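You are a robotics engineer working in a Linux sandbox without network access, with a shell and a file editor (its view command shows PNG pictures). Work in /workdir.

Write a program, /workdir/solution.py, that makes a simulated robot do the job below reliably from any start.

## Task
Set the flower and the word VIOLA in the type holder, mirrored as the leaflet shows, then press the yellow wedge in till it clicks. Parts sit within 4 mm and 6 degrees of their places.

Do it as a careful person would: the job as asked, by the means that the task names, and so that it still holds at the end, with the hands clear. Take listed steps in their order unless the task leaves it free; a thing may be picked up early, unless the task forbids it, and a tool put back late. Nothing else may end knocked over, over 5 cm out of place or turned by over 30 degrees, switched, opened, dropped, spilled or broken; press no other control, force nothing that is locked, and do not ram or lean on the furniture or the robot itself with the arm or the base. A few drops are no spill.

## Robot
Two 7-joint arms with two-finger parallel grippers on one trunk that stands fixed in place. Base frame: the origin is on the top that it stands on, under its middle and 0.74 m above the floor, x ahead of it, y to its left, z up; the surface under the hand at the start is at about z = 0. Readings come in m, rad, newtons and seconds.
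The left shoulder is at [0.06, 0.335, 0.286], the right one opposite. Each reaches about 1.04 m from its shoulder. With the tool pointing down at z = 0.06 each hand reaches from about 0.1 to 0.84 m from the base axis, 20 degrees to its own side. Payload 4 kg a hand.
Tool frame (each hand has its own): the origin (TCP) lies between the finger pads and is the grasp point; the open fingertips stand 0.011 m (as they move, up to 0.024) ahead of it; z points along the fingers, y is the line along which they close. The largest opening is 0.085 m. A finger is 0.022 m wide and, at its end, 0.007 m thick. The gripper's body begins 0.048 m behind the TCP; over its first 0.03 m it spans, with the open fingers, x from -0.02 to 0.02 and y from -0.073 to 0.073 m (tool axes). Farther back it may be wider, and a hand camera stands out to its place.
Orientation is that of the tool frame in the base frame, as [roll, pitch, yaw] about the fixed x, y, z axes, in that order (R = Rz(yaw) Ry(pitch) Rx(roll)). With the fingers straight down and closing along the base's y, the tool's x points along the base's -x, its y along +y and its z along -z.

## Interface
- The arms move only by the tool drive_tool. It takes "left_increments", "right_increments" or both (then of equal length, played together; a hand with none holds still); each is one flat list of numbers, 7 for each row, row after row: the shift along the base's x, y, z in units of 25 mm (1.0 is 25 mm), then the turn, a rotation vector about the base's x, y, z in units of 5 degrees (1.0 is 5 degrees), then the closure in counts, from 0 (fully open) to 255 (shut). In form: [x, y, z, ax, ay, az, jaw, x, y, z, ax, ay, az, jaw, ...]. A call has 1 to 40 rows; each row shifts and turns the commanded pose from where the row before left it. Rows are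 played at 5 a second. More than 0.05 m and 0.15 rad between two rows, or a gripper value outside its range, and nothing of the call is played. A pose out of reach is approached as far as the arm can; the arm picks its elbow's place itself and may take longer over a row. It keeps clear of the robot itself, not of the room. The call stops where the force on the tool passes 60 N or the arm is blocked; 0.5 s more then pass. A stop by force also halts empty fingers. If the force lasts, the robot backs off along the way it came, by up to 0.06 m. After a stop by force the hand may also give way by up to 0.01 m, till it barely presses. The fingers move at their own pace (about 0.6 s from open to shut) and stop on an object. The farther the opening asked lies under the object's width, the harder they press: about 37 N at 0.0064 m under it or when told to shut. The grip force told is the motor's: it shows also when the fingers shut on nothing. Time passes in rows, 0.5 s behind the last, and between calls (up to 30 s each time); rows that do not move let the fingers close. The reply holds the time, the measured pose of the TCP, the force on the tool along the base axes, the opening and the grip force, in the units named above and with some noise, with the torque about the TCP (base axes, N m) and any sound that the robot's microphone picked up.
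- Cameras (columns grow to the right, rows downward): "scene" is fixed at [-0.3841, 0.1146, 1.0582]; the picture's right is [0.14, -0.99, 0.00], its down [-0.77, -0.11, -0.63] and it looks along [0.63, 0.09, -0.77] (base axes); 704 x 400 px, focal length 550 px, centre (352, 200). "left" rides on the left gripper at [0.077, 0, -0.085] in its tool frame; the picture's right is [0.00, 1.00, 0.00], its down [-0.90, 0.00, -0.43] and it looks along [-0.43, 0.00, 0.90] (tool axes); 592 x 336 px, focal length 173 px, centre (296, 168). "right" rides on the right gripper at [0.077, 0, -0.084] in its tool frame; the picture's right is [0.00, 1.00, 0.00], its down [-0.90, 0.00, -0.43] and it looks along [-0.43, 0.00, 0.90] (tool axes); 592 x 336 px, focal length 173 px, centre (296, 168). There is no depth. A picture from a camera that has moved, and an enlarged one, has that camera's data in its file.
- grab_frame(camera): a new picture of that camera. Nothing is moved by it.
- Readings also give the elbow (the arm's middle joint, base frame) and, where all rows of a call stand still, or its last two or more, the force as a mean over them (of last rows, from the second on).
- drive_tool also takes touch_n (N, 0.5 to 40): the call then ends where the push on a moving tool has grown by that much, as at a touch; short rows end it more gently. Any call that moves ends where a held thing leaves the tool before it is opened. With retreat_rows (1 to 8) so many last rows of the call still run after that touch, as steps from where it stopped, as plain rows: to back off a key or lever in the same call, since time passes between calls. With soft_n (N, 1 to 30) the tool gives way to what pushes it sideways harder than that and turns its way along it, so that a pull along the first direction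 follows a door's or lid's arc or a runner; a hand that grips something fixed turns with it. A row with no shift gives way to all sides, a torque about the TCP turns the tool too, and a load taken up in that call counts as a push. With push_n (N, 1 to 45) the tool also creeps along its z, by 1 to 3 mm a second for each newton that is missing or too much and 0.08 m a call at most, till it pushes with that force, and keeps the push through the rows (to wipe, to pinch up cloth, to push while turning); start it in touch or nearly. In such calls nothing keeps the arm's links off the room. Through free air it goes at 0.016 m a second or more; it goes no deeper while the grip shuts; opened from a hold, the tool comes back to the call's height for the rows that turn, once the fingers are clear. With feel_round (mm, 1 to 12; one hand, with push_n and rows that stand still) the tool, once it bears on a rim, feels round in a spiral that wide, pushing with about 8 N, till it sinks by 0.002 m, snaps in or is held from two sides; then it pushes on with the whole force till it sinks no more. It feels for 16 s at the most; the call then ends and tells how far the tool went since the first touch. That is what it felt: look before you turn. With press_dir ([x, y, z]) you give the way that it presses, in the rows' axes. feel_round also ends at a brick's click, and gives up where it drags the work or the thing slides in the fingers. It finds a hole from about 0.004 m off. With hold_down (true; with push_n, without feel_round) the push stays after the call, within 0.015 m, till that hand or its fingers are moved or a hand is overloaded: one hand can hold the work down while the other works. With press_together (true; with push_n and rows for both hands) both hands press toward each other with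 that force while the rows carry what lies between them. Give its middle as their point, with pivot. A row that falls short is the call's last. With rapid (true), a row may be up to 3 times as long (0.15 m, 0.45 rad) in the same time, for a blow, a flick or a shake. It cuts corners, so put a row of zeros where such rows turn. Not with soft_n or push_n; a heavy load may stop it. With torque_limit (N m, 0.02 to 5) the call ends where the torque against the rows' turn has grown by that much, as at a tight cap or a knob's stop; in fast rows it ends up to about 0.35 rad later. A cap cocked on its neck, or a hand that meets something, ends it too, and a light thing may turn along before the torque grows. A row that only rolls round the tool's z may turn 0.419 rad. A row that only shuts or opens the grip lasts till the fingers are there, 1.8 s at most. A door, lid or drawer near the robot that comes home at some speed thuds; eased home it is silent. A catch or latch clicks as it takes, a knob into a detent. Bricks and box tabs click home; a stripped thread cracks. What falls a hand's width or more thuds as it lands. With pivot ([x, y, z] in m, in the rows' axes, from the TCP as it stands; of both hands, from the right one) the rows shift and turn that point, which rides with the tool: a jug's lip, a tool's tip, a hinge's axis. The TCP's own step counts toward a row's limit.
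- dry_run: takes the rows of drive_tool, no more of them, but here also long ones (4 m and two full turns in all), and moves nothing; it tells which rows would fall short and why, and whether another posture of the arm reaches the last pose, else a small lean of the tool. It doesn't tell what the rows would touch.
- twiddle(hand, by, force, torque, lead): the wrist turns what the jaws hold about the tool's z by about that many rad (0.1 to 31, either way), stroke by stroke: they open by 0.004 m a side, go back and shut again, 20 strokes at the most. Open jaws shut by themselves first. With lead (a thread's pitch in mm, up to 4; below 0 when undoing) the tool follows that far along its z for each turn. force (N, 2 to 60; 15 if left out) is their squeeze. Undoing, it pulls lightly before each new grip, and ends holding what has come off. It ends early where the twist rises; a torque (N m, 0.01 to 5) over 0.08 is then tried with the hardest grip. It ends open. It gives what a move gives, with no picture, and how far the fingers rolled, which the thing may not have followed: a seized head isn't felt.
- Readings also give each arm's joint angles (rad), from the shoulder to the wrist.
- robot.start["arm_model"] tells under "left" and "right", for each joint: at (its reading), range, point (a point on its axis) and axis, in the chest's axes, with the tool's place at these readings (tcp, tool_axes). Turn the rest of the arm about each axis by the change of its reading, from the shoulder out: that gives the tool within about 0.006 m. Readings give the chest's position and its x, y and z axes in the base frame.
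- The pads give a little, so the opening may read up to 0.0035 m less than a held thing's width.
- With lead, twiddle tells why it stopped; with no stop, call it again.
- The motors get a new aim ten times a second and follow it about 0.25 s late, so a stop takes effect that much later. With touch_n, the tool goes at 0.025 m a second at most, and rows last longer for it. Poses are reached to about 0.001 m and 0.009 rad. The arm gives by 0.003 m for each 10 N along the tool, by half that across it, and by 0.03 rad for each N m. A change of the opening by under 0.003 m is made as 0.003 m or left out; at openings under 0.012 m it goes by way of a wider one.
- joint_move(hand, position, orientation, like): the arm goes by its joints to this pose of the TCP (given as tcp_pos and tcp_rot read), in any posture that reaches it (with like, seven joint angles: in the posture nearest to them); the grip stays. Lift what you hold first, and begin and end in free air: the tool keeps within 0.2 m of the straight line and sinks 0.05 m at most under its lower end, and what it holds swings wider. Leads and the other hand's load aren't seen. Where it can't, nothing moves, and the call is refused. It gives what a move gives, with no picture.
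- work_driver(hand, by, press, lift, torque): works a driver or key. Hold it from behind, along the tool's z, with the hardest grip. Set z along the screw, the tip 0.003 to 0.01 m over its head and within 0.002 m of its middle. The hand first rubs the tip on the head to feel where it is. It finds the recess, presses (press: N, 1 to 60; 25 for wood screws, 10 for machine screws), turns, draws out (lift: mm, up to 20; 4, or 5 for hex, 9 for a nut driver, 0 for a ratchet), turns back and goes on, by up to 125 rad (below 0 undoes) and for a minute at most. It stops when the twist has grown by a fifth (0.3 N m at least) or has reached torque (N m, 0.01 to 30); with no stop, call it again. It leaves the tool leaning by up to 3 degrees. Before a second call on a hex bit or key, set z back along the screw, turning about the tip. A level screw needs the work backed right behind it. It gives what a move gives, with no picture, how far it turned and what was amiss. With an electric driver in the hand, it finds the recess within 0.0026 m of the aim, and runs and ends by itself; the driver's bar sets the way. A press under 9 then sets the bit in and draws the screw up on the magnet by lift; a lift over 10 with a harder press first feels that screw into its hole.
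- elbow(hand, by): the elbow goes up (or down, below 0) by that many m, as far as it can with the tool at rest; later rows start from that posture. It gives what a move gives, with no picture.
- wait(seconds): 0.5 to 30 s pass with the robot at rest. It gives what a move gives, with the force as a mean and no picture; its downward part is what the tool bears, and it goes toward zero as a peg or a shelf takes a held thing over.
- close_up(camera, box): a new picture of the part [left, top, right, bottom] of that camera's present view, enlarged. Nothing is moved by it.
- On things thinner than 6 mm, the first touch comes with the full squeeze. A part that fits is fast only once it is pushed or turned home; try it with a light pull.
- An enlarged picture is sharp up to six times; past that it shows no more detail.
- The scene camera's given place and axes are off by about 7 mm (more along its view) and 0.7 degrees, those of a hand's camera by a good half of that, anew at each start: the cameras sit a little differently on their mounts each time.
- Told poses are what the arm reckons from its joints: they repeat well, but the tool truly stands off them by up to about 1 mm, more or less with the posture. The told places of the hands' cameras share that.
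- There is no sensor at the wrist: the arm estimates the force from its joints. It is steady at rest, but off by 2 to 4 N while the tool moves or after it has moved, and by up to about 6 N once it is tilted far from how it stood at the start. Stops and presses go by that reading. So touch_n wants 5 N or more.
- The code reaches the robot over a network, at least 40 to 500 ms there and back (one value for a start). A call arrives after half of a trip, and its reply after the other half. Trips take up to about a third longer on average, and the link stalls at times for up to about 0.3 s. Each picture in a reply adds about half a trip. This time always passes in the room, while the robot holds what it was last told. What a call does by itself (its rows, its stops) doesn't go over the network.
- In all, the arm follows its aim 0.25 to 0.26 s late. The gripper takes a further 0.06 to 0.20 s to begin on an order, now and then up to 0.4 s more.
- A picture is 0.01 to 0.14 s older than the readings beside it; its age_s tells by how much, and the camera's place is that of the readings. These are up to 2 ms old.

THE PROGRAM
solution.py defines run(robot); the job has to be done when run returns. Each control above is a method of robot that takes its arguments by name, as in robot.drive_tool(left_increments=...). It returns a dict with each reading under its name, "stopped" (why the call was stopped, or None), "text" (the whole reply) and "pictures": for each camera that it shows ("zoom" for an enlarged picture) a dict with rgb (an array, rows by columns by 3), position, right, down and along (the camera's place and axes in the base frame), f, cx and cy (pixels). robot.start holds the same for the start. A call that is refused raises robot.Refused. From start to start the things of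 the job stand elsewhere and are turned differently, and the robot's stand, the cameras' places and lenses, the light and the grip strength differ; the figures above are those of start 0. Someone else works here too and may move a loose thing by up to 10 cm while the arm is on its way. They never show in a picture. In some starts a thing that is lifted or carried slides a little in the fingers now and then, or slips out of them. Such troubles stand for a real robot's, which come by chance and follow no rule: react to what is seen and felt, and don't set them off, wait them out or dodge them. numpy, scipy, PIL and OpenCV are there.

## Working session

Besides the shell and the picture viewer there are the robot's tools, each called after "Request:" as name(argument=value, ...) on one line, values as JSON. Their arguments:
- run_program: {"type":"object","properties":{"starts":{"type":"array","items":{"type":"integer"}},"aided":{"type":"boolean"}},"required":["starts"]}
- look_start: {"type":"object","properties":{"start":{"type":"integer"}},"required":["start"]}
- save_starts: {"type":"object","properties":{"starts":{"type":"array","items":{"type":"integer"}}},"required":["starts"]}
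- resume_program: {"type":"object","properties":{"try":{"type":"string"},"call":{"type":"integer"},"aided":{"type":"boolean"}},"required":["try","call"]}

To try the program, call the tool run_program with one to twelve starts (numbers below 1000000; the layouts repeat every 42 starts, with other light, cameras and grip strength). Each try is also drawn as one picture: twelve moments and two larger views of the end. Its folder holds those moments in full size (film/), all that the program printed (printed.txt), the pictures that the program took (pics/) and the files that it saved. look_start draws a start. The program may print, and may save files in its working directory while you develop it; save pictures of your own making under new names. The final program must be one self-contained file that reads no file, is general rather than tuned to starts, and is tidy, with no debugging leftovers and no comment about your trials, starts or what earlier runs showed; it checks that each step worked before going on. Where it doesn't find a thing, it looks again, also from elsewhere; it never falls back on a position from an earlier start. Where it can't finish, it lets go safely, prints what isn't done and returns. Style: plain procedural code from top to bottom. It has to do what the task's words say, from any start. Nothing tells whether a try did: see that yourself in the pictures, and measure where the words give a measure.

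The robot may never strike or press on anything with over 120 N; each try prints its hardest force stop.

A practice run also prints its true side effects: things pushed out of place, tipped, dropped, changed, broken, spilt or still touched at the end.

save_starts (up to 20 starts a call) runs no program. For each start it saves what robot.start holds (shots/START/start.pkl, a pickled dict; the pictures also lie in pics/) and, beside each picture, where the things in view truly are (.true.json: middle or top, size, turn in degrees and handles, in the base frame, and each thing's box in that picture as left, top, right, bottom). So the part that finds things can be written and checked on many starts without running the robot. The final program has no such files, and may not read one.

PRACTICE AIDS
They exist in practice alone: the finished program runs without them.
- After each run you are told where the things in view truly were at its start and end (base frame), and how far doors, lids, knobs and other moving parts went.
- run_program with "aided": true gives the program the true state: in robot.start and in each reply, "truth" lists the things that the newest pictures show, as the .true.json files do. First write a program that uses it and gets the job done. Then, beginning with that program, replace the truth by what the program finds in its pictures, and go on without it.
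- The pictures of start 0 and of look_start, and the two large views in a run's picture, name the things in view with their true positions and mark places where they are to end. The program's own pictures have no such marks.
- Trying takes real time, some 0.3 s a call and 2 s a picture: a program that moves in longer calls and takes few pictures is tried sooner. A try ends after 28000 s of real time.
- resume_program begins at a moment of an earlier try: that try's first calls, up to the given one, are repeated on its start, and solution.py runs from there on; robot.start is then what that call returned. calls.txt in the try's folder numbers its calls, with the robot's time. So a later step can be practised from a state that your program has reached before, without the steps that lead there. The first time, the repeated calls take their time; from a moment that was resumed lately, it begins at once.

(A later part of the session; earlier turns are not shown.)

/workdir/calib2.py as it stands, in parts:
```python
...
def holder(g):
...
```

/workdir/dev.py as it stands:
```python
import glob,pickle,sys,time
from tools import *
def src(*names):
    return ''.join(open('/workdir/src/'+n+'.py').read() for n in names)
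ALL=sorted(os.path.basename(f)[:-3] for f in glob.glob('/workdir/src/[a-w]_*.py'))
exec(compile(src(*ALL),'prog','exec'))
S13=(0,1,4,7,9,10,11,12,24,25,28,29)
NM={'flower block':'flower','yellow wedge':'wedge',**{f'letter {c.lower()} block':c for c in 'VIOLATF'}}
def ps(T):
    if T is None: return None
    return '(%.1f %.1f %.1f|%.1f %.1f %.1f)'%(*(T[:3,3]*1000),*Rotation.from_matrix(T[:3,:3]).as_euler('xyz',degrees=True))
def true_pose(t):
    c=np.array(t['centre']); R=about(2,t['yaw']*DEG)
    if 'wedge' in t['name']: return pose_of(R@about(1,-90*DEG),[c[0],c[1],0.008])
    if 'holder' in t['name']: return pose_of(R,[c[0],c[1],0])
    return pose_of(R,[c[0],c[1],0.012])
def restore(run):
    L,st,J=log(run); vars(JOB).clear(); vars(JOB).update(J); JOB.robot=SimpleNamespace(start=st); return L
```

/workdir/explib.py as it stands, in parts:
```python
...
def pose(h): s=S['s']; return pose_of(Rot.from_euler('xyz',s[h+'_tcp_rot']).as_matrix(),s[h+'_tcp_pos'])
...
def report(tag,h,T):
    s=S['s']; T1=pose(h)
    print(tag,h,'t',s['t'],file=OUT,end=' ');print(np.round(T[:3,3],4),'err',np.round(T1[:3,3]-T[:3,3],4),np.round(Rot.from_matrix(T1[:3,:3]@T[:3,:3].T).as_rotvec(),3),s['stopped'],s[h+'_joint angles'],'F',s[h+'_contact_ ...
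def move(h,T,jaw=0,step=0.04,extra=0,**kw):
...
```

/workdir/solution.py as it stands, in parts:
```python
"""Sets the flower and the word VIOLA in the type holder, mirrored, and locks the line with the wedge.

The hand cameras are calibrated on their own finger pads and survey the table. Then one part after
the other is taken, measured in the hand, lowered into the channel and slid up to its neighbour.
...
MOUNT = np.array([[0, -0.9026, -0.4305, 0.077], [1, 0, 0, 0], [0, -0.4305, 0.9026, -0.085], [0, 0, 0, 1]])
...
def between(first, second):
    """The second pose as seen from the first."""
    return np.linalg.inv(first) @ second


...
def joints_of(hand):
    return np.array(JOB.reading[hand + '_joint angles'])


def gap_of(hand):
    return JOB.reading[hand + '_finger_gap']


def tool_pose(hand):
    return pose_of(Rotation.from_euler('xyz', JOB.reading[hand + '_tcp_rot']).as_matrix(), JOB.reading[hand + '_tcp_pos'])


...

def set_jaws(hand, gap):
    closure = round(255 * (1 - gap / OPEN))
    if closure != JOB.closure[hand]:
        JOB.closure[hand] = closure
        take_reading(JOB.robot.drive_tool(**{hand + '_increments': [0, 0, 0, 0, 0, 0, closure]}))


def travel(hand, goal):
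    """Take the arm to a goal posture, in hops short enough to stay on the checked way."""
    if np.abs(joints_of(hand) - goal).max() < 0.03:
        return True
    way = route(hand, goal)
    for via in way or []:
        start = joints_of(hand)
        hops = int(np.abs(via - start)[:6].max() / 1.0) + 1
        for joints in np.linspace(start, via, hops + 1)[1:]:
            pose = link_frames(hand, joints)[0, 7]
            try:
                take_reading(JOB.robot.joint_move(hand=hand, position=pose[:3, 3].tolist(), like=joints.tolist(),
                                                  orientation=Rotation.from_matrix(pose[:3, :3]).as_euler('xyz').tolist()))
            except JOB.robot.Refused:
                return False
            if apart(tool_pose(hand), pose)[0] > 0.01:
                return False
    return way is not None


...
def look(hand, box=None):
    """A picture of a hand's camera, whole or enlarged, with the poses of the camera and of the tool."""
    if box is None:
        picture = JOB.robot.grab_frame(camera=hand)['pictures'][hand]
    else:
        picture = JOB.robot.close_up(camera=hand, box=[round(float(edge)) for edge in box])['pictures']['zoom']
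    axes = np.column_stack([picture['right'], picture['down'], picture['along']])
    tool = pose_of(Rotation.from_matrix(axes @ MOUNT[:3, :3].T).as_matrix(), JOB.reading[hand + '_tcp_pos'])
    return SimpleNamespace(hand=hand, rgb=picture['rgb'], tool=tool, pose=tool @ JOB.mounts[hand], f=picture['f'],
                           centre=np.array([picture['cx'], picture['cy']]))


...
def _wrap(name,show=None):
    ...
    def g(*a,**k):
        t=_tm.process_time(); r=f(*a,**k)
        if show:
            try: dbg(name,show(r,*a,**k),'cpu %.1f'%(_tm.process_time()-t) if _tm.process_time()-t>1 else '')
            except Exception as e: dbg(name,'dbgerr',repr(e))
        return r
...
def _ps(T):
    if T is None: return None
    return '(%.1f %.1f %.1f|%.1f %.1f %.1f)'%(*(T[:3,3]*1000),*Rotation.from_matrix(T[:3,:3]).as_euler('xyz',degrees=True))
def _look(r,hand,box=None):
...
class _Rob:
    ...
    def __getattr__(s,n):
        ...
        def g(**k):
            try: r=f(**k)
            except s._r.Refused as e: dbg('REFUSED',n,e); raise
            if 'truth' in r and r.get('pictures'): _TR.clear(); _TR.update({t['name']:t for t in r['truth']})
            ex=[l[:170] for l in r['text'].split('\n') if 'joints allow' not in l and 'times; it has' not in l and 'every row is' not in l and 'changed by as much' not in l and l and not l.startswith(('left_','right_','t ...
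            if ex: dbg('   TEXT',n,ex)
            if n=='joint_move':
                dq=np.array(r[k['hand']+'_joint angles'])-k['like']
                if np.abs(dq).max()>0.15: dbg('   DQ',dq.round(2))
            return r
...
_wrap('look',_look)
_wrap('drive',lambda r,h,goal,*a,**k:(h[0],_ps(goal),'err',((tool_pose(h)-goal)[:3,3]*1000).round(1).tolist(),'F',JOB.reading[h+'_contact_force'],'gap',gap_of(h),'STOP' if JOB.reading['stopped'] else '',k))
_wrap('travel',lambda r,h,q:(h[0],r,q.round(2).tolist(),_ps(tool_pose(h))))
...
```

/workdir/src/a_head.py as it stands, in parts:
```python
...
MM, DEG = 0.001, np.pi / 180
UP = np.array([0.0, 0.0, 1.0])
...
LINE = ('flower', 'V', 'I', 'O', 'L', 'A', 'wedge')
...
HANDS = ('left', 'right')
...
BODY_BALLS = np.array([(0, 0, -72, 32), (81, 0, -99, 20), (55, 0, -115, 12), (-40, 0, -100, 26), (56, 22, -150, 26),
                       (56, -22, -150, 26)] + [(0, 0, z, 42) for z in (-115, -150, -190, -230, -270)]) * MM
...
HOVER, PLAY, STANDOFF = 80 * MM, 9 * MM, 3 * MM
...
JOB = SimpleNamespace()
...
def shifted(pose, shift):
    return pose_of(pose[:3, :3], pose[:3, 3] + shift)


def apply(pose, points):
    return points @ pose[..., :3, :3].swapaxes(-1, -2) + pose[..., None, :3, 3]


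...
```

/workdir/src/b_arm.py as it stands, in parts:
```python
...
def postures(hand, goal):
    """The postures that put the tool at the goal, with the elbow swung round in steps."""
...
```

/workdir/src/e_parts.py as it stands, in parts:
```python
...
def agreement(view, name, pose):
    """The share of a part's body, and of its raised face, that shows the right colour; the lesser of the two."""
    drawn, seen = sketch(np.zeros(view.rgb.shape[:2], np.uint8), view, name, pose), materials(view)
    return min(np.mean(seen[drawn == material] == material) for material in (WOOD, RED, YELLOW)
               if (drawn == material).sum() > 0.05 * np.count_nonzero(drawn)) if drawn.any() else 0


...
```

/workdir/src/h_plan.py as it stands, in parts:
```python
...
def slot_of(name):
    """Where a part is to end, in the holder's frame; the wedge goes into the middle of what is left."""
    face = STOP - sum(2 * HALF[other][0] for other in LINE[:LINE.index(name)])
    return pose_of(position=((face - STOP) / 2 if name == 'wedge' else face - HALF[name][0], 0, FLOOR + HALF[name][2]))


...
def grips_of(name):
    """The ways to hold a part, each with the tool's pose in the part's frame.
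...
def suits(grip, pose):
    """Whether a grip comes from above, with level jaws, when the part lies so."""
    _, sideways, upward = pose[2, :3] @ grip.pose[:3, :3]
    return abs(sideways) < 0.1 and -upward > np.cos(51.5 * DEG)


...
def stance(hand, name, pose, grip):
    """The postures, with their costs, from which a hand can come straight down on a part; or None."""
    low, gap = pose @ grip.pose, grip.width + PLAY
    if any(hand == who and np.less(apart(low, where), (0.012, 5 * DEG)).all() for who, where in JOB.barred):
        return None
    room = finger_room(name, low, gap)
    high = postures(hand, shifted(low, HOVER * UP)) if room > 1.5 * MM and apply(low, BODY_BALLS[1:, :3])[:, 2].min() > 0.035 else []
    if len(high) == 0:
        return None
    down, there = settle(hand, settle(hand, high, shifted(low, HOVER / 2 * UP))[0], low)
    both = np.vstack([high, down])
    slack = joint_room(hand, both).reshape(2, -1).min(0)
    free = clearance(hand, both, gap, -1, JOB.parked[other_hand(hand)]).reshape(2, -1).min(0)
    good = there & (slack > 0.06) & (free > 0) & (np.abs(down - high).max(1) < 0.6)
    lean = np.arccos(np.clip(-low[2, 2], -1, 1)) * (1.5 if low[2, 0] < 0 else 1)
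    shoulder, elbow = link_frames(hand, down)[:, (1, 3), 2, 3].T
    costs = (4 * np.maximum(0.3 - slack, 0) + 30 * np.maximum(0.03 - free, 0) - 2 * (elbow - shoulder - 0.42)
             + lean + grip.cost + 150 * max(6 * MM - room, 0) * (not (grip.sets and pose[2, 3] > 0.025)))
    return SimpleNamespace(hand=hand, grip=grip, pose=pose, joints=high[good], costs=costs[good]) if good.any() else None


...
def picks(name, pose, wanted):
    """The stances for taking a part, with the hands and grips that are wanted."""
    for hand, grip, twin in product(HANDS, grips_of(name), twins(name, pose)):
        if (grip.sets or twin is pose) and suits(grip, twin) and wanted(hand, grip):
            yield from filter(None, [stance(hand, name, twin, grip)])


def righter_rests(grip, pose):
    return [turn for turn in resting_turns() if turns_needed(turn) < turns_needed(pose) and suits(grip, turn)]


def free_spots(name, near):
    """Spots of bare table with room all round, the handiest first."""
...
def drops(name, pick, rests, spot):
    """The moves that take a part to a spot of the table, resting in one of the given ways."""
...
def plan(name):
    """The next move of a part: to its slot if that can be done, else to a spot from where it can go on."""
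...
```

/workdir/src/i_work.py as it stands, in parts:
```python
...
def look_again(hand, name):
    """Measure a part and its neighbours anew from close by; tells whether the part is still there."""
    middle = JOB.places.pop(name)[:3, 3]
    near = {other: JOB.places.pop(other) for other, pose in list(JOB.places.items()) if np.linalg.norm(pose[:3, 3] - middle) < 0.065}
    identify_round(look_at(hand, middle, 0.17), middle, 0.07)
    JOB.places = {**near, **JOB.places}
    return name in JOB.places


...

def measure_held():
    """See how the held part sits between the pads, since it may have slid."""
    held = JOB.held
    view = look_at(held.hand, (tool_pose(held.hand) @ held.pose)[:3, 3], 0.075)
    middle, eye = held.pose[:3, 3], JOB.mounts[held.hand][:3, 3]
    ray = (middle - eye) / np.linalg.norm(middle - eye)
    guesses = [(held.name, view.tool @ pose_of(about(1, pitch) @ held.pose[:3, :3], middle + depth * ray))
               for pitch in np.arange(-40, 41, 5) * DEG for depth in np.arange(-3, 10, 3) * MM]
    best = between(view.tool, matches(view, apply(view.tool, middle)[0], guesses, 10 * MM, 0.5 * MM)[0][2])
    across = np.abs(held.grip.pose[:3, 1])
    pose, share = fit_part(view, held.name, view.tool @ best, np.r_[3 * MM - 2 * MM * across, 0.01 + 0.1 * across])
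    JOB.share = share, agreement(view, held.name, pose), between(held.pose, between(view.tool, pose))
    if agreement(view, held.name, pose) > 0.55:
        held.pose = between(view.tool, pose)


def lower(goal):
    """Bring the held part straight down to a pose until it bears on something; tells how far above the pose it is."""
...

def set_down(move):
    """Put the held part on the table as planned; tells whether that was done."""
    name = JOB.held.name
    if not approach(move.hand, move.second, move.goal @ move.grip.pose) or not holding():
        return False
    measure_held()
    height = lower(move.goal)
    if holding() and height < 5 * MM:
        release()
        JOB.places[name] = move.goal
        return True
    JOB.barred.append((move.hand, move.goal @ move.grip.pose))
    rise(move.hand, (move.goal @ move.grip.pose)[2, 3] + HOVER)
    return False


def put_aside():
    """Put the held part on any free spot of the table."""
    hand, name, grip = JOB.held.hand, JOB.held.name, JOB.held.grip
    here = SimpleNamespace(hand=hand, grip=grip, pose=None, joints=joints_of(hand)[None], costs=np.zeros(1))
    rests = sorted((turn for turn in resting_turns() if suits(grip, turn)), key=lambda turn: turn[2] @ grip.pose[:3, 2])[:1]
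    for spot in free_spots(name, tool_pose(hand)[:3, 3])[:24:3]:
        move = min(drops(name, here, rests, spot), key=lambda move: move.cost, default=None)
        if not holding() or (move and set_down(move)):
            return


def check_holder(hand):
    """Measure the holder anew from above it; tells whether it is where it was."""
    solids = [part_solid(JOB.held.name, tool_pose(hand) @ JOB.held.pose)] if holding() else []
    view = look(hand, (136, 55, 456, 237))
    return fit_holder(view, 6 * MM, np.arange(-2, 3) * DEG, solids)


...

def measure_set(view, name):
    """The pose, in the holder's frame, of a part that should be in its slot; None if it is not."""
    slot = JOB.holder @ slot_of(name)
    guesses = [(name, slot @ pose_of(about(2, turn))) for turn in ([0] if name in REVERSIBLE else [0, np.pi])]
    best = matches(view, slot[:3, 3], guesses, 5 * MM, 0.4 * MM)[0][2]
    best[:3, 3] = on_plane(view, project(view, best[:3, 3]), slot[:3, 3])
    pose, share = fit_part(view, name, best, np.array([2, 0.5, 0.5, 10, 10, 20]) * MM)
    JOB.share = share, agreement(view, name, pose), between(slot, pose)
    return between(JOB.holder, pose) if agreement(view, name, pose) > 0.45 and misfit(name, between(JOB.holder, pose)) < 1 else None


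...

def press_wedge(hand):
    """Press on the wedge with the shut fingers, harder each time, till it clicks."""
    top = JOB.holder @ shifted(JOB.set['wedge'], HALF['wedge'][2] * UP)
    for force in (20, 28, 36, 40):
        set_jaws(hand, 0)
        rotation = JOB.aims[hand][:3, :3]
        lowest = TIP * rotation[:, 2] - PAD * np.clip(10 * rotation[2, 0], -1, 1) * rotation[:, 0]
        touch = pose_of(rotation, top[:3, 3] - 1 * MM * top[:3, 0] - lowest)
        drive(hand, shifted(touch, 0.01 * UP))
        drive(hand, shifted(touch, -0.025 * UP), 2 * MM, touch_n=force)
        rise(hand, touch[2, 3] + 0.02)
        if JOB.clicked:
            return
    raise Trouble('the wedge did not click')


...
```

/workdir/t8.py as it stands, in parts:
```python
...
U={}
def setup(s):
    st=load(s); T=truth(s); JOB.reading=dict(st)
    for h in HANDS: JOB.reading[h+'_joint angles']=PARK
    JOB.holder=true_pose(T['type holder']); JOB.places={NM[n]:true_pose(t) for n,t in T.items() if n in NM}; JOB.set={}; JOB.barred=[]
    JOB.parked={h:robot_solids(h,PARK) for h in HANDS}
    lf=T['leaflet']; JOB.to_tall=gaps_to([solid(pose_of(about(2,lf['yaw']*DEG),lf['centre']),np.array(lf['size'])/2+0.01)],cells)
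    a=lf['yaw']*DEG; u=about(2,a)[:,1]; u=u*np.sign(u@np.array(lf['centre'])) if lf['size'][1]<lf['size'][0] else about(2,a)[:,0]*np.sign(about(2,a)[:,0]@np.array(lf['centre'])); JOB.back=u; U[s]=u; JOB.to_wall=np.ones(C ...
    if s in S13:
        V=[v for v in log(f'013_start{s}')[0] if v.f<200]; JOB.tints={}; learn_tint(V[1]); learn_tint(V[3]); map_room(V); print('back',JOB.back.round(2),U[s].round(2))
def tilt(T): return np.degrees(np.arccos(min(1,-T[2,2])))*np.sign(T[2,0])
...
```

```bash
cd /workdir && cat > t9.py <<'E'
from t8 import *
for s in map(int,sys.argv[1:]):
    setup(s)
    for n in LINE[:-1]:
        JOB.places.pop(n,None); JOB.set[n]=slot_of(n)
    name='wedge'
    print(s,'holder',ps(JOB.holder),'wedge',ps(JOB.places[name]))
    slot=JOB.holder@slot_of(name)
    seats = {(hand, id(grip)): stance(hand, name, slot, grip) for hand in HANDS for grip in grips_of(name) if grip.sets}
    print('seats',[(v.hand[0],round(tilt(slot@v.grip.pose)),round(v.costs.min(),1)) for v in seats.values() if v])
    for k in range(2):
        start=JOB.places[name]
        ways=list(picks(name, start, lambda hand, grip: righter_rests(grip, start)))
        print('ways',[(w.hand[0],round(tilt(w.pose@w.grip.pose)),round(w.grip.width*1000),round(w.costs.min(),1),len(righter_rests(w.grip,start))) for w in ways])
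        sp=free_spots(name,start[:3,3]); print('spots',len(sp),sp[:30:2,:2].round(2).tolist())
        for spot in sp[:30:4]:
            moves=[move for pick in ways for move in drops(name,pick,righter_rests(pick.grip,start),spot)]
            print(spot[:2].round(2),len(moves),[len(list(picks(name,m.goal,lambda hand,grip:seats.get((hand,id(grip)))))) for m in sorted(moves,key=lambda m:m.cost)[:12]])
        m=plan(name); JOB.places[name]=m.goal; print('->',ps(m.goal))
E
OMP_NUM_THREADS=1 python t9.py 4 20
```

```text
back [1. 0. 0.] [ 1.   -0.07  0.  ]
4 holder (190.0 112.0 0.0|0.0 0.0 -96.0) wedge (92.0 -19.0 8.0|-1.0 -90.0 0.0)
seats [('l', 10, np.float64(1.2)), ('l', -10, np.float64(1.3)), ('l', 20, np.float64(0.9)), ('l', -20, np.float64(1.1)), ('l', 30, np.float64(0.7)), ('l', -30, np.float64(0.9)), ('r', -30, np.float64(2.1)), ('r', 30, np.float64(1.9)), ('r', -20, np.float64(0.9)), ('r', 20, np.float64(0.8)), ('r', -10, np.float64(0.6)), ('r', 10, np.float64(0.5)), ('r', 0, np.float64(0.2)), ('r', 0, np.float64(0.3)), ('r', 10, np.float64(0.4)), ('r', -10, np.float64(0.5)), ('r', 20, np.float64(0.5)), ('r', -20, np.float64(0.7)), ('r', 30, np.float64(0.7)), ('r', -30, np.float64(1.0))]
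ways []
spots 67 [[0.3, 0.05], [0.3, -0.0], [0.3, -0.15], [0.25, -0.15], [0.35, -0.25], [0.4, -0.25], [0.2, -0.2], [0.25, -0.25], [0.3, -0.3], [0.35, -0.35], [0.2, -0.25], [0.4, 0.45], [0.25, 0.4], [0.3, -0.35], [0.35, -0.4]]
[0.3  0.05] 0 []
[ 0.3  -0.15] 0 []
[ 0.35 -0.25] 0 []
[ 0.2 -0.2] 0 []
[ 0.3 -0.3] 0 []
[ 0.2  -0.25] 0 []
[0.25 0.4 ] 0 []
[ 0.35 -0.4 ] 0 []
-> (300.0 50.0 8.0|30.0 -90.0 0.0)
ways [('l', 50, 28, np.float64(1.2), 1), ('l', -40, 28, np.float64(1.3), 1), ('l', 40, 28, np.float64(1.0), 1), ('r', 50, 28, np.float64(2.3), 1), ('r', -40, 28, np.float64(2.0), 1), ('r', 40, 28, np.float64(1.7), 1)]
spots 67 [[0.3, 0.05], [0.3, -0.0], [0.3, -0.15], [0.25, -0.15], [0.35, -0.25], [0.3, 0.4], [0.35, 0.45], [0.4, 0.45], [0.4, -0.3], [0.3, 0.45], [0.25, -0.25], [0.3, -0.3], [0.4, 0.5], [0.4, -0.35], [0.25, 0.45]]
[0.3  0.05] 21 [40, 40, 40, 40, 40, 40, 40, 40, 38, 38, 38, 40]
[ 0.3  -0.15] 22 [34, 32, 30, 40, 34, 32, 40, 30, 40, 40, 40, 40]
[ 0.35 -0.25] 20 [36, 36, 28, 36, 36, 28, 36, 28, 36, 36, 30, 36]
[0.35 0.45] 15 [16, 12, 12, 12, 8, 12, 12, 16, 12, 16, 8, 10]
[ 0.4 -0.3] 14 [34, 34, 30, 30, 34, 34, 34, 34, 34, 34, 34, 30]
[ 0.25 -0.25] 24 [18, 14, 20, 18, 22, 20, 14, 22, 20, 20, 20, 20]
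[0.4 0.5] 10 [12, 12, 12, 12, 12, 12, 10, 12, 12, 12]
[0.25 0.45] 14 [10, 6, 6, 6, 6, 6, 10, 6, 14, 10, 10, 10]
-> (300.0 -0.0 15.0|0.0 0.0 -150.0)
20 holder (173.0 -177.0 0.0|0.0 0.0 -95.0) wedge (297.0 -262.0 8.0|22.0 -90.0 0.0)
seats [('l', -30, np.float64(1.2)), ('l', 30, np.float64(1.0)), ('l', -20, np.float64(0.7)), ('l', 20, np.float64(0.5)), ('l', -10, np.float64(0.4)), ('l', 10, np.float64(0.3)), ('l', 0, np.float64(0.2)), ('l', 0, np.float64(0.2)), ('l', 10, np.float64(0.4)), ('l', -10, np.float64(0.5)), ('l', 20, np.float64(0.8)), ('l', -20, np.float64(0.9)), ('r', -30, np.float64(1.0)), ('r', 30, np.float64(0.8)), ('r', -20, np.float64(0.7)), ('r', 20, np.float64(0.5)), ('r', -10, np.float64(0.7)), ('r', 10, np.float64(0.6)), ('r', 0, np.float64(1.1)), ('r', 0, np.float64(1.1))]
ways []
spots 89 [[0.25, -0.35], [0.2, -0.35], [0.25, -0.45], [0.35, 0.1], [0.3, 0.1], [0.2, -0.45], [0.4, 0.15], [0.3, 0.15], [0.2, -0.5], [0.4, 0.2], [0.25, 0.15], [0.35, 0.25], [0.5, 0.1], [0.25, 0.2], [0.3, 0.25]]
[ 0.25 -0.35] 0 []
[ 0.25 -0.45] 0 []
[0.3 0.1] 0 []
[0.4  0.15] 0 []
[ 0.2 -0.5] 0 []
[0.25 0.15] 0 []
[0.5 0.1] 0 []
[0.3  0.25] 0 []
-> (350.0 100.0 8.0|30.0 -90.0 0.0)
ways [('l', 50, 28, np.float64(1.2), 1), ('l', -40, 28, np.float64(1.3), 1), ('l', 40, 28, np.float64(1.0), 1), ('r', 50, 28, np.float64(1.5), 1), ('r', -40, 28, np.float64(1.3), 1), ('r', 40, 28, np.float64(1.0), 1)]
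spots 89 [[0.35, 0.1], [0.35, 0.15], [0.4, 0.15], [0.35, 0.2], [0.4, 0.2], [0.25, 0.1], [0.35, 0.25], [0.4, 0.25], [0.45, 0.2], [0.35, 0.3], [0.25, 0.2], [0.45, 0.25], [0.3, 0.3], [0.35, 0.35], [0.25, 0.25]]
[0.35 0.1 ] 28 [40, 40, 40, 40, 40, 40, 40, 40, 40, 40, 40, 40]
[0.4  0.15] 28 [38, 38, 38, 38, 38, 38, 38, 38, 38, 38, 38, 38]
[0.4 0.2] 27 [36, 36, 36, 36, 36, 36, 36, 36, 36, 36, 36, 36]
[0.35 0.25] 26 [36, 36, 36, 30, 36, 36, 36, 30, 30, 36, 30, 36]
[0.45 0.2 ] 27 [34, 34, 34, 36, 34, 36, 34, 34, 34, 34, 36, 34]
[0.25 0.2 ] 28 [24, 24, 24, 26, 24, 24, 24, 24, 22, 24, 22, 24]
[0.3 0.3] 26 [26, 26, 20, 20, 20, 20, 26, 20, 26, 24, 18, 20]
[0.25 0.25] 26 [18, 16, 24, 18, 24, 16, 22, 22, 22, 22, 16, 16]
-> (350.0 150.0 15.0|0.0 0.0 -90.0)<sys>:0: UserWarning: Gimbal lock detected. Setting third angle to zero since it is not possible to uniquely determine all angles.
```

```bash
cd /workdir && python - <<'E'
def sub(f,a,b):
    s=open(f).read(); assert a in s,(f,a); open(f,'w').write(s.replace(a,b))
sub('src/h_plan.py','''    """Whether a grip comes from above, with level jaws, when the part lies so."""
    _, sideways, upward = pose[2, :3] @ grip.pose[:3, :3]
    return abs(sideways) < 0.1 and -upward > np.cos(51.5 * DEG)
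''','''    """Whether a grip comes from above, with level jaws and the camera clear of the table, when the part lies so."""
    camera_side, sideways, upward = pose[2, :3] @ grip.pose[:3, :3]
    return abs(sideways) < 0.1 and -upward > np.cos((53 if camera_side > 0 else 43) * DEG)
''')
sub('src/h_plan.py',"    high = postures(hand, shifted(low, HOVER * UP)) if room > 1.5 * MM and apply(low, BODY_BALLS[1:, :3])[:, 2].min() > 0.035 else []\n","    high = postures(hand, shifted(low, HOVER * UP)) if room > 1.5 * MM else []\n")
sub('t8.py',"; print('back',JOB.back.round(2),U[s].round(2))","")
E
(OMP_NUM_THREADS=1 python t8.py $(seq 0 15) > a.txt & OMP_NUM_THREADS=1 python t8.py $(seq 16 31) > b.txt; wait; cat a.txt b.txt)
```

```text
0: f[r 0] V[r 0] I[r 0] O[r 0] L[r -10] A[r 0] w[l -40>50][l 10] t5
1: f[l 0] V[r 20] I[l 0] O[l 0] L[r 0] A[r 0] w[l 30>30][l -40>50][l 0] t5
2: f[l 10] V[l 0] I[lx -20>-20][l 0] O[l 0] L[l -10] A[r 0] w[l 50>-40 c4][l 0] t5
3: f[r 0] V[r 0] I[r 0] O[l 0] L[l 10] A[l 0] w[l 0>0][l -40>50][r 0] t7
4: f[r 0] V[l -10] I[r 0] O[r 0] L[r 0] A[r 0] w[r 20>20][r -40>50 c4][r 0] t5
5: f[l 0] V[r 0] I[r 0] O[r 0] L[r 0] A[l 0] w[l -40>50][r 0] t6
6: f[r 0] V[r 0] I[r 0] O[l 10] L[r 0] A[r 0] w[r -40>50 c4][l 20] t2
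7: f[l 20] V[l -20] I[l -10] O[l 20] L[l 30] A[l 30] w[l 50>-40][l -30] t1
8: f[r 0] V[l 0] I? O[r 0] L[l 0] A[l 0] wedge? t0
9: f[l 0] V[r 0] I[l 0] O[l -20] L[l 0] A[l 0] w[l 50>-40][r 0] t7
10: f[r 0] V[r -30 c4] I[r 20] O[r 0] L[r 0] A[r 0] w[r 0>0][r 50>-40][r 0] t3
11: f[r 0] V[l 40>40][l -20] I[r 0] O[r 0] L[r 0] A[r 0] w[r 0>0][l -40>50][r 0] t4
12: f[r 0] V[r 0] I[r 0] O[r 0] L[r -10] A[r 10] w[l -40>50][r 0] t5
13: f[l 0] V[r 0] I[r 10] O[r 0] L[r 0] A[r 10] w[r 0>0][r -40>50][r 0] t3
14: f[r 0] V[r 0] I[r 0] O[r 0] L[l 0] A[r 0] w[l 50>-40 c5][l 0] t4
15: f[r 0] V[r 0] I[r 0] O[r 0] L[r 0] A[r 0] w[l 50>-40 c4][r 0] t4
16: f[r -10] V[l 0] I[l 10] O[l -10] L[l 0] A[l 0] w[r -40>50][l 0] t6
17: f[r 0] V[r 0] I[l 0] O[r 0] L[l 0] A[r 0] w[l -40>50][l 0] t7
18: f[l 0] V[r 0] I[r 0] O[r 0] L[r 0] A[l 0] w[r 50>-40][l 0] t7
19: f[l 0] V[l -20 r2] I[r 0] O[r 0] L[r 10] A[r 0] w[r -40>50 c4][l 0] t7
20: f[l 0] V[l 0] I? O[l 0] L[l 0] A[l 0] w[l 0>0][l 50>-40][l 0] t7
21: f[l 0] V[r 10] I[r 0] O[l 0] L[l 0] A[l 0] w[l -40>50][l 0] t5
22: f[l 0] V[l 0] I[l 0] O[l 0] L[l -10] A[l 0] w[l 50>-40 c4][r 0] t6
23: f[l -10] V[r 0] I[r 0] O[r 0] L[r 0] A[l 0] w[l -40>50][l 0] t7
24: f[r 0] V[l -20] I[l 0] O[l 0] L[l -10] A[r -10] w[l -40>50][l 10] t4
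25: f[l 0] V[r 0] I[r 0] O[l 0] L[l 0] A[l 0] w[l 0>0][r -40>50][l 0] t6
26: f[l 0] V[l 10] I[l 0] O[r -30] L[l 0] A[l 0] w[l -40>50][l 0] t7
27: f[r -10] V[r 0] I[l 0] O[r -10] L[l 0] A[r 10] w[r -40>50 c5][l 0] t2
28: f[r 0] V[r 0] I[r 0] O[l 30] L[r 0] A[rx 20>20][r 0] w[r 0>0][l -40>50][r 0] t5
29: f[l 0] V[l -10] I[l 0] O[l -30] L[l 0] A[l 20] w[r 10>10][l -40>50][l 0] t3
30: f[l 10] V[l 0] I[l 10 r3] O[lx -20>-20][l 0] L[l 0] A[l 0] w[r -40>50 c4][l 0] t7
31: f[r 0] V[r 0] I[l 0] O[l 0] L[l 0] A[l 0] w[l 0>0][l -40>50 r4][r 0] t7
```

```bash
cd /workdir && cat > src/z_dev.py <<'E'

# ================= DEV ONLY
import pickle as _pk, time as _tm
_LOG=[]; _OUT=None
_NM={'flower':'flower block','wedge':'yellow wedge','holder':'type holder',**{c:f'letter {c.lower()} block' for c in 'VIOLATF'}}
def dbg(*a):
    if _OUT: print('%6.1f'%JOB.reading['t'],*a,file=_OUT,flush=True)
def _wrap(name,show=None,pre=None):
    f=globals()[name]
    def g(*a,**k):
        if pre: dbg('>',name,pre(*a,**k))
        t=_tm.process_time(); r=f(*a,**k)
        if show:
            try: dbg(name,show(r,*a,**k),'cpu %.1f'%(_tm.process_time()-t) if _tm.process_time()-t>2 else '')
            except Exception as e: dbg(name,'dbgerr',repr(e))
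        return r
    globals()[name]=g
def _ps(T):
    if T is None: return None
    return '(%.1f %.1f %.1f|%.1f %.1f %.1f)'%(*(T[:3,3]*1000),*Rotation.from_matrix(T[:3,:3]).as_euler('xyz',degrees=True))
def _pv(T):
    return '(%.1f %.1f %.1f|%.1f %.1f %.1f)'%(*(T[:3,3]*1000),*Rotation.from_matrix(T[:3,:3]).as_rotvec(degrees=True))
def _tr(name,pose):
    t=_TR.get(_NM[name])
    if t is None or pose is None: return ''
    yaw=(np.degrees(np.arctan2(pose[1,1],pose[0,1]))-90-t['yaw']+90)%180-90
    return 'TE(%.1f %.1f|%.1f) z%.1f'%(*((pose[:2,3]-t['centre'][:2])*1000),yaw,t['centre'][2]*1000)
def _look(r,hand,box=None):
    r.truth=_TR.copy(); r.t=JOB.reading['t']; r.gap=gap_of(hand); r.name='%d%s'%(len(_LOG),hand[0]); r.reading={k:v for k,v in JOB.reading.items() if k.startswith(('left','right')) or k=='t'}
    r.ctx={k:_pk.loads(_pk.dumps(getattr(JOB,k,None))) for k in ('places','holder','set','held')}; r.who=_who(); _LOG.append(r); return r.name,r.who
def _who():
    import sys; f=sys._getframe(); n=[]
    while f: n.append(f.f_code.co_name); f=f.f_back
    return [x for x in n if x not in ('g','_who','_look','look','look_at')][0]
_TR={}
class _Rob:
    def __init__(s,r): s._r=r
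    def __getattr__(s,n):
        f=getattr(s._r,n)
        if n in('start','Refused'): return f
        def g(**k):
            try: r=f(**k)
            except s._r.Refused as e: dbg('REFUSED',n,e); raise
            if 'truth' in r and r.get('pictures'): _TR.clear(); _TR.update({t['name']:t for t in r['truth']})
            ex=[l[:170] for l in r['text'].split('\n') if 'joints allow' not in l and 'times; it has' not in l and 'every row is' not in l and 'changed by as much' not in l and 'taken' not in l and l and not l.startswith(('left_','right_','t:','chest','truth'))]
            if ex: dbg('   TEXT',n,ex)
            if n=='joint_move':
                dq=np.array(r[k['hand']+'_joint angles'])-k['like']
                if np.abs(dq).max()>0.15: dbg('   DQ',dq.round(2))
            return r
        return g
def _tilt(T): return round(np.degrees(np.arccos(min(1,-T[2,2])))*np.sign(T[2,0]))
def _sh(): return [_pv(x) if np.ndim(x)==2 else round(float(x),2) for x in JOB.share]
_wrap('look',_look)
_wrap('drive',lambda r,h,goal,*a,**k:(h[0],'z%.1f'%(goal[2,3]*1000),'err',((tool_pose(h)-goal)[:3,3]*1000).round(1).tolist(),'F',JOB.reading[h+'_contact_force'],'gap',gap_of(h),'STOP' if JOB.reading['stopped'] else '',k))
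_wrap('set_jaws',lambda r,h,g:(h[0],round(g*1000,1),gap_of(h),JOB.reading[h+'_finger_force']))
_wrap('travel',lambda r,h,q:(h[0],r,q.round(2).tolist(),_ps(tool_pose(h))))
_wrap('route',lambda r,h,q:None if r is None else len(r))
_wrap('calibrate',lambda r,h:(h,r,_pv(between(MOUNT,JOB.mounts[h]))))
_wrap('plan',lambda m,n:(n,m.hand,'sets' if m.sets else 'STAGE',round(m.grip.width*1000),_tilt(m.start@m.grip.pose),_tilt(m.goal@m.grip.pose),_ps(m.start),_ps(m.goal),round(float(m.cost),1)))
_wrap('take',lambda r,n,m:(n,r))
_wrap('seat',lambda r,m:r)
_wrap('set_down',lambda r,m:r)
_wrap('lower',lambda r,g:round(r*1000,1))
_wrap('measure_held',lambda r:(_sh(),_tr(JOB.held.name,tool_pose(JOB.held.hand)@JOB.held.pose)))
_wrap('fit_holder',lambda r,*a:(r,_sh(),_ps(JOB.holder),_tr('holder',JOB.holder)))
_wrap('measure_set',lambda r,v,n:(n,r is not None,_sh(),_tr(n,None if r is None else JOB.holder@r)))
_ident=identify
def identify(view,point,yellow):
    old=dict(JOB.places); r=_ident(view,point,yellow)
    dbg('identify',(point[:2]*1000).round().tolist(),yellow,r,[(n,_ps(p),round(float(agreement(view,n,p)),2),_tr(n,p)) for n,p in JOB.places.items() if old.get(n) is not p])
    return r
for _n in ('put_aside','inspect','let_go','press_wedge','search'): _wrap(_n,None,lambda *a:a)
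_run=run
def run(robot):
    global _OUT
    _OUT=open('out.txt','w')
    try: _run(_Rob(robot))
    finally: dbg('END cpu',round(_tm.process_time())); _pk.dump((_LOG,robot.start,{k:v for k,v in vars(JOB).items() if k!='robot'}),open('log.pkl','wb'))
E
cat > build.sh <<'E'
#!/bin/bash
cd /workdir && python - "$@" <<'P'
import glob,sys
s='\n\n\n'.join(open(f).read().strip('\n') for f in sorted(glob.glob('src/[a-w]_*.py')))+'\n'
if sys.argv[1:]!=['final']: s+=open('src/z_dev.py').read()
else: s=''.join(l for l in s.splitlines(True) if 'JOB.share' not in l)
open('solution.py','w').write(s); compile(s,'s','exec'); print(len(s.splitlines()),'lines')
P
E
chmod +x build.sh; ./build.sh
```

```text
1333 lines
```

Request:
run_program(starts=[0], aided=true)

```text
start 0: the program ran to its end; ended at 304 s after 221 calls; force stops 0; side effects: none; picture: runs/014_start0/film.png
truly, at the start (base frame, m): type holder middle [0.308, 0.234, 0.014], turned -132.0 degrees; flower block middle [0.416, 0.234, 0.013], turned 175.0 degrees; letter v block middle [0.363, 0.163, 0.013], turned 55.0 degrees; letter i block middle [0.286, 0.096, 0.013], turned -150.0 degrees; letter o block middle [0.461, 0.166, 0.013], turned 60.0 degrees; letter l block middle [0.185, 0.266, 0.013], turned 13.0 degrees; letter a block middle [0.21, 0.057, 0.013], turned -108.0 degrees; yellow wedge middle [0.374, 0.421, 0.008], turned -67.0 degrees; leaflet middle [0.567, 0.051, 0.133], turned -140.0 degrees; letter t block middle [0.437, 0.397, 0.013], turned -131.0 degrees; letter f block middle [0.14, 0.1, 0.013], turned -141.0 degrees
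truly, at the end (base frame, m): type holder middle [0.308, 0.234, 0.014], turned -132.0 degrees; flower block middle [0.271, 0.192, 0.029], turned -132.0 degrees; letter v block middle [0.285, 0.208, 0.029], turned -132.0 degrees; letter i block middle [0.296, 0.22, 0.029], turned -132.0 degrees; letter o block middle [0.308, 0.233, 0.029], turned 48.0 degrees; letter l block middle [0.328, 0.255, 0.029], turned -132.0 degrees; letter a block middle [0.21, 0.057, 0.013], turned -108.0 degrees; yellow wedge middle [0.374, 0.421, 0.008], turned -67.0 degrees
solution.py:802: UserWarning: Gimbal lock detected. Setting third angle to zero since it is not possible to uniquely determine all angles.
  identify(view, *fresh[0])
Not done, because the L could not be set. Still to set: L, A, wedge.
```

```bash
cd /workdir && cut -c1-230 runs/014_start0/out.txt | head -150
```

```text
   1.0 drive ('l', 'z360.0', 'err', [0.0, 0.0, 0.3], 'F', [0.3, -0.4, -1.8], 'gap', 0.0852, '', {}) 
   2.1 drive ('r', 'z360.0', 'err', [0.2, -0.9, 1.0], 'F', [-0.4, -1.3, 0.6], 'gap', 0.0852, '', {}) 
   2.1 route 1 
  10.3 travel ('l', True, [0.0, -0.3, 0.0, 1.2, 0.0, 1.7, 0.0], '(340.9 329.4 618.0|-179.9 -31.0 0.2)') 
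  10.3 route 1 
  17.6 travel ('r', True, [0.0, -0.3, 0.0, 1.2, 0.0, 1.7, 0.0], '(341.3 -328.9 617.9|180.0 -31.1 0.0)') 
  17.6 look ('0l', 'calibrate') 
  17.6 calibrate ('left', np.True_, '(-3.5 -1.6 -1.8|0.1 -0.2 -0.2)') 
  17.6 look ('1l', 'survey') 
  17.6 route 1 
  19.7 travel ('l', True, [0.0, -0.1, 0.0, 1.35, 0.0, 1.9, 0.0], '(313.9 329.0 494.0|-180.0 0.4 -0.2)') 
  19.7 look ('2l', 'survey') 
  19.7 look ('3r', 'calibrate') 
  19.7 calibrate ('right', np.True_, '(3.3 1.9 3.8|0.4 0.0 0.1)') 
  19.7 look ('4r', 'survey') 
  19.7 route 1 
  21.8 travel ('r', True, [0.0, -0.1, 0.0, 1.35, 0.0, 1.9, 0.0], '(313.6 -328.6 494.1|180.0 0.2 0.2)') 
  21.8 look ('5r', 'survey') 
  21.8 look ('6l', 'find_holder') 
  21.8 fit_holder (np.float32(10.0), [0.61, 10.0], '(311.3 233.0 0.1|0.2 0.1 -131.8)', 'TE(3.3 -1.0|0.2) z14.0') 
  21.8 fit_holder (np.float32(10.0), [0.61, 10.0], '(311.3 233.0 0.1|0.2 0.1 -131.8)', 'TE(3.3 -1.0|0.2) z14.0') 
  21.8 look ('7l', 'scan') 
  21.8 identify [377.0, 420.0] True True [('wedge', '(376.3 420.0 8.0|-66.8 -90.0 0.0)', 0.94, 'TE(2.3 -1.0|0.2) z8.0')]
  21.8 look ('8l', 'scan') 
  21.8 identify [466.0, 165.0] False True [('O', '(465.0 165.4 12.0|0.0 -0.0 -119.8)', 0.83, 'TE(4.0 -0.6|0.2) z13.0')]
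  21.8 look ('9l', 'scan') 
  21.8 identify [420.0, 233.0] False True [('flower', '(419.3 233.1 12.0|0.0 0.0 176.1)', 0.87, 'TE(3.3 -0.9|1.1) z13.0')]
  21.8 look ('10l', 'scan') 
  21.8 identify [367.0, 162.0] False True [('V', '(366.5 162.1 12.0|-0.0 0.0 55.6)', 0.79, 'TE(3.5 -0.9|0.6) z13.0')]
  21.8 look ('11l', 'scan') 
  21.8 identify [440.0, 398.0] False True [('T', '(439.4 397.3 12.0|-0.0 0.0 -130.8)', 0.82, '')]
  21.8 look ('12l', 'scan') 
  21.8 identify [214.0, 56.0] False True [('A', '(214.1 56.1 12.0|0.0 -0.0 -107.5)', 0.82, 'TE(4.1 -0.9|0.5) z13.0')]
  21.8 look ('13l', 'scan') 
  21.8 identify [291.0, 95.0] False True [('I', '(290.3 95.4 12.0|-0.0 0.0 29.4)', 0.74, 'TE(4.3 -0.6|-0.6) z13.0')]
  21.8 look ('14l', 'scan') 
  21.8 identify [189.0, 265.0] False True [('L', '(188.2 265.1 12.0|0.0 0.0 13.5)', 0.76, 'TE(3.2 -0.9|0.5) z13.0')]
  21.8 look ('15l', 'scan') 
  21.8 identify [145.0, 99.0] False True [('F', '(144.4 99.4 12.0|0.0 -0.0 -143.0)', 0.77, '')]
  21.8 look ('16r', 'scan') 
  21.8 identify [-251.0, -174.0] True True [('wedge', '(-240.9 -181.1 14.0|90.0 0.0 22.0)', 0.64, 'TE(-614.9 -602.1|4.5) z8.0')]
  21.8 identify [-207.0, -163.0] True True [('wedge', '(-213.0 -162.9 14.0|90.0 -0.0 22.0)', 0.62, 'TE(-587.0 -583.9|-36.5) z8.0')]
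  21.8 look ('17r', 'scan') 
  21.8 identify [-312.0, -91.0] False False []
  21.8 > search ('flower', None)
  21.8 plan ('flower', 'right', 'sets', 28, 0, 0, '(419.3 233.1 12.0|0.0 0.0 176.1)', '(273.9 191.3 27.9|0.2 0.1 -131.8)', 1.5) 
  32.0 set_jaws ('r', np.float64(37.0), 0.0375, 0.1) 
  32.0 route None 
  32.0 travel ('r', False, [1.0, 1.04, -0.0, 0.77, 0.0, 1.33, -1.07], '(313.7 -328.7 493.9|180.0 0.7 0.2)') 
  32.0 take ('flower', False) 
  32.0 > search ('flower', 'right')
  32.0 plan ('flower', 'right', 'sets', 28, 0, 0, '(419.3 233.1 12.0|0.0 0.0 176.1)', '(273.9 191.3 27.9|0.2 0.1 -131.8)', 1.6) 
  32.0 set_jaws ('r', np.float64(37.0), 0.0375, 0.1) 
  32.0 route None 
  32.0 travel ('r', False, [1.0, 1.04, -0.0, 0.77, 0.0, 1.33, 2.07], '(313.7 -328.7 493.9|180.0 0.7 0.2)') 
  32.0 take ('flower', False) 
  32.0 > search ('flower', 'right')
  32.0 plan ('flower', 'left', 'sets', 28, 0, 0, '(419.3 233.1 12.0|0.0 0.0 176.1)', '(273.9 191.3 27.9|0.2 0.1 -131.8)', 1.8) 
  34.8 set_jaws ('l', np.float64(37.0), 0.0372, 0.1) 
  34.8 route 1 
  39.8 travel ('l', True, [0.26, 0.43, 0.0, 2.03, -0.0, 0.68, -0.19], '(419.1 233.5 115.8|179.9 0.1 -4.0)') 
  39.8 look ('18l', 'look_again') 
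  39.8 identify [416.0, 233.0] False True [('flower', '(416.7 233.4 12.0|-0.0 -0.0 175.3)', 0.9, 'TE(0.7 -0.6|0.3) z13.0')]
  42.0 drive ('l', 'z68.0', 'err', [-0.3, -0.1, -0.1], 'F', [-0.5, -0.9, 0.1], 'gap', 0.0372, '', {}) 
  44.0 drive ('l', 'z36.0', 'err', [0.1, -0.3, -0.4], 'F', [-0.6, 0.0, 0.2], 'gap', 0.0372, '', {'touch_n': 7}) 
  45.1 set_jaws ('l', 0, 0.0279, 36.8) 
  46.7 drive ('l', 'z116.0', 'err', [-0.2, 0.2, -0.2], 'F', [0.5, -1.0, -1.3], 'gap', 0.0279, '', {}) 
  46.7 take ('flower', np.True_) 
  46.7 route 1 
  51.0 travel ('l', True, [0.57, 0.18, 0.0, 2.36, 0.0, 0.6, -1.42], '(273.7 190.9 132.0|179.8 -0.2 48.3)') 
  51.0 look ('19l', 'measure_held') 
  51.0 measure_held ([0.79, 0.91, '(2.5 0.4 -4.0|-0.2 -0.7 0.6)'], 'TE(-0.8 -1.2|-0.3) z109.0') 
  51.0 look ('20l', 'check_holder') 
  51.0 fit_holder (np.float32(8.0), [0.93, 8.0], '(310.1 236.4 3.0|0.3 0.0 -131.5)', 'TE(2.1 2.4|0.5) z14.0') 
  52.6 drive ('l', 'z92.8', 'err', [-0.6, 0.4, -0.2], 'F', [-0.3, -0.8, -0.8], 'gap', 0.0279, '', {}) 
  56.0 drive ('l', 'z53.8', 'err', [-0.1, 0.1, -0.5], 'F', [0.1, -0.7, -0.3], 'gap', 0.0279, '', {'touch_n': 6}) 
  56.0 lower -5.5 
  56.8 drive ('l', 'z54.0', 'err', [0.2, -0.1, -0.5], 'F', [0.1, -0.6, -0.3], 'gap', 0.0279, '', {}) 
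  58.9 drive ('l', 'z54.0', 'err', [-0.0, -0.4, -0.6], 'F', [0.2, -0.6, 0.0], 'gap', 0.0279, '', {'touch_n': 6}) 
  59.9 set_jaws ('l', np.float64(37.0), 0.0369, 0.1) 
  61.3 drive ('l', 'z133.4', 'err', [-0.0, 0.1, 0.7], 'F', [0.2, 0.1, -0.4], 'gap', 0.0369, '', {}) 
  61.3 seat True 
  61.3 look ('21l', 'set_part') 
  61.3 measure_set ('flower', True, [0.74, 0.9, '(-0.3 0.1 -1.2|-0.1 -1.0 0.2)'], 'TE(1.1 1.8|0.7) z29.0') 
  61.3 > search ('V', None)
  61.3 plan ('V', 'right', 'sets', 28, 0, 0, '(366.5 162.1 12.0|-0.0 0.0 55.6)', '(287.2 210.7 31.0|0.3 0.0 -131.5)', 1.5) 
  61.3 set_jaws ('r', np.float64(37.0), 0.0375, 0.1) 
  61.3 route 1 
  67.4 travel ('l', True, [0.0, -0.3, 0.0, 1.2, 0.0, 1.7, 0.0], '(341.1 329.2 618.2|-180.0 -31.0 -0.2)') 
  67.4 route 1 
  70.8 travel ('r', True, [1.01, 0.8, -0.0, 1.27, 0.0, 1.06, -0.04], '(365.7 160.8 116.1|179.8 0.2 55.5)') 
  70.8 look ('22r', 'look_again') 
  70.8 identify [364.0, 164.0] False True [('V', '(363.7 163.6 12.0|0.0 0.0 54.3)', 0.82, 'TE(0.7 0.6|-0.7) z13.0')]
  72.7 drive ('r', 'z68.0', 'err', [0.1, -0.1, -0.5], 'F', [-0.9, -0.3, 1.7], 'gap', 0.0375, '', {}) 
  74.7 drive ('r', 'z36.0', 'err', [-0.1, -0.6, -0.8], 'F', [-0.4, -0.7, 2.0], 'gap', 0.0375, '', {'touch_n': 7}) 
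  75.7 set_jaws ('r', 0, 0.0279, 36.2) 
  77.2 drive ('r', 'z116.0', 'err', [-0.0, -0.2, -0.4], 'F', [-1.1, -1.5, 1.5], 'gap', 0.0279, '', {}) 
  77.2 take ('V', np.True_) 
  77.2 route 1 
  85.8 travel ('r', True, [1.04, 0.83, -0.28, 1.2, 0.23, 1.15, 2.67], '(287.9 211.7 135.0|-179.6 0.1 -131.7)') 
  85.8 look ('23r', 'measure_held') 
  85.8 measure_held ([0.69, 0.91, '(-2.3 0.1 -6.4|0.1 0.4 0.0)'], 'TE(0.5 0.5|0.2) z109.0') 
  85.8 look ('24r', 'check_holder') 
  85.8 fit_holder (np.float32(12.0), [0.57, 12.0], '(307.8 232.4 -0.3|0.1 0.0 -132.0)', 'TE(-0.2 -1.6|0.0) z14.0') 
  87.6 drive ('r', 'z91.5', 'err', [0.2, -0.2, -0.2], 'F', [-1.0, -0.7, 0.9], 'gap', 0.0279, '', {}) 
  91.2 drive ('r', 'z52.5', 'err', [-0.1, -0.3, 3.1], 'F', [-0.8, -1.5, 3.5], 'gap', 0.0279, 'STOP', {'touch_n': 6}) 
  91.2 lower -1.9 
  92.0 drive ('r', 'z56.3', 'err', [-0.1, 0.2, -0.1], 'F', [-1.0, -1.0, 1.9], 'gap', 0.0279, '', {}) 
  94.3 drive ('r', 'z56.3', 'err', [3.1, 3.9, 0.6], 'F', [-0.5, 1.4, 1.3], 'gap', 0.0279, 'STOP', {'touch_n': 6}) 
  95.3 set_jaws ('r', np.float64(37.0), 0.0369, 0.0) 
  96.7 drive ('r', 'z135.8', 'err', [-0.3, -0.9, -1.3], 'F', [-0.6, -0.1, 0.1], 'gap', 0.0369, '', {}) 
  96.7 seat True 
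  96.7 look ('25r', 'set_part') 
  96.7 measure_set ('V', True, [0.93, 0.87, '(0.6 -0.4 0.6|-0.3 -0.0 0.1)'], 'TE(-0.9 -1.4|0.2) z29.0') 
  96.7 > search ('I', None)
  96.7 plan ('I', 'right', 'sets', 28, 0, 0, '(290.3 95.4 12.0|0.0 -0.0 -150.6)', '(295.8 219.1 27.7|0.1 0.0 -132.0)', 1.5) 
  96.7 set_jaws ('r', np.float64(37.0), 0.0369, 0.1) 
  96.7 route 1 
  99.0 travel ('r', True, [0.85, 0.66, -0.34, 1.63, 0.26, 0.9, 2.37], '(296.1 97.9 116.5|180.0 0.2 -150.6)') 
  99.0 look ('26r', 'look_again') 
  99.0 identify [286.0, 96.0] False True [('I', '(285.2 95.5 12.0|0.0 -0.0 29.7)', 0.82, 'TE(-0.8 -0.5|-0.3) z13.0')]
 100.9 drive ('r', 'z68.0', 'err', [-0.0, -0.5, -0.1], 'F', [-0.5, -1.3, 2.0], 'gap', 0.0369, '', {}) 
 102.9 drive ('r', 'z36.0', 'err', [-0.1, -0.3, -0.4], 'F', [-0.8, -1.1, 1.8], 'gap', 0.0369, '', {'touch_n': 7}) 
 103.9 set_jaws ('r', 0, 0.0279, 36.7) 
 105.5 drive ('r', 'z116.0', 'err', [0.5, -0.2, 0.6], 'F', [-2.0, -1.5, 0.1], 'gap', 0.0279, '', {}) 
 105.5 take ('I', np.True_) 
 105.5 route 1 
 107.5 travel ('r', True, [1.04, 0.86, -0.27, 1.13, 0.22, 1.18, 2.68], '(299.7 223.6 131.1|-179.8 -0.1 -132.2)') 
 107.5 look ('27r', 'measure_held') 
 107.5 measure_held ([0.81, 0.92, '(-2.0 0.8 -2.7|0.4 0.4 -0.3)'], 'TE(0.4 0.3|-0.6) z109.0') 
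 107.5 look ('28r', 'check_holder') 
 107.5 fit_holder (np.float32(14.0), [0.48, 14.0], '(307.7 232.4 -0.8|0.1 0.0 -131.9)', 'TE(-0.3 -1.6|0.1) z14.0') 
 109.3 drive ('r', 'z87.6', 'err', [0.1, -0.2, -0.4], 'F', [-0.1, -0.7, 1.5], 'gap', 0.0279, '', {}) 
 113.0 drive ('r', 'z48.6', 'err', [0.1, 0.4, 3.2], 'F', [-0.9, -1.3, 2.4], 'gap', 0.0279, 'STOP', {'touch_n': 6}) 
 113.0 lower -1.8 
 113.8 drive ('r', 'z52.5', 'err', [-0.1, -0.1, 0.1], 'F', [-1.3, -0.4, 0.9], 'gap', 0.0279, '', {}) 
 115.9 drive ('r', 'z52.5', 'err', [3.5, 3.2, 1.0], 'F', [-0.9, 0.8, -0.3], 'gap', 0.0279, 'STOP', {'touch_n': 6}) 
 116.8 set_jaws ('r', np.float64(37.0), 0.0369, 0.2) 
 118.2 drive ('r', 'z132.1', 'err', [-0.1, -0.2, -0.7], 'F', [-0.5, -1.4, -0.7], 'gap', 0.0369, '', {}) 
 118.2 seat True 
 118.2 look ('29r', 'set_part') 
 118.2 measure_set ('I', True, [1.0, 0.86, '(-0.6 -0.3 0.2|0.1 -0.5 0.6)'], 'TE(-0.2 -0.3|-0.4) z29.0') 
 118.2 > search ('O', None)
 118.2 plan ('O', 'right', 'sets', 28, 0, 0, '(465.0 165.4 12.0|0.0 -0.0 -119.8)', '(307.3 232.1 27.2|0.1 0.0 -131.9)', 1.3) 
 118.2 set_jaws ('r', np.float64(37.0), 0.0369, 0.1) 
 118.2 route 1 
 127.1 travel ('r', True, [0.79, 0.97, -0.25, 0.95, 0.22, 1.25, 0.05], '(465.5 165.8 115.8|-179.7 0.0 60.2)') 
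 127.1 look ('30r', 'look_again') 
 127.1 identify [462.0, 167.0] False True [('O', '(461.9 166.9 12.0|-0.0 0.0 60.3)', 0.84, 'TE(0.9 0.9|0.3) z13.0')]
 129.0 drive ('r', 'z68.0', 'err', [0.5, -0.6, -0.3], 'F', [-0.7, -1.4, 0.6], 'gap', 0.0369, '', {}) 
```

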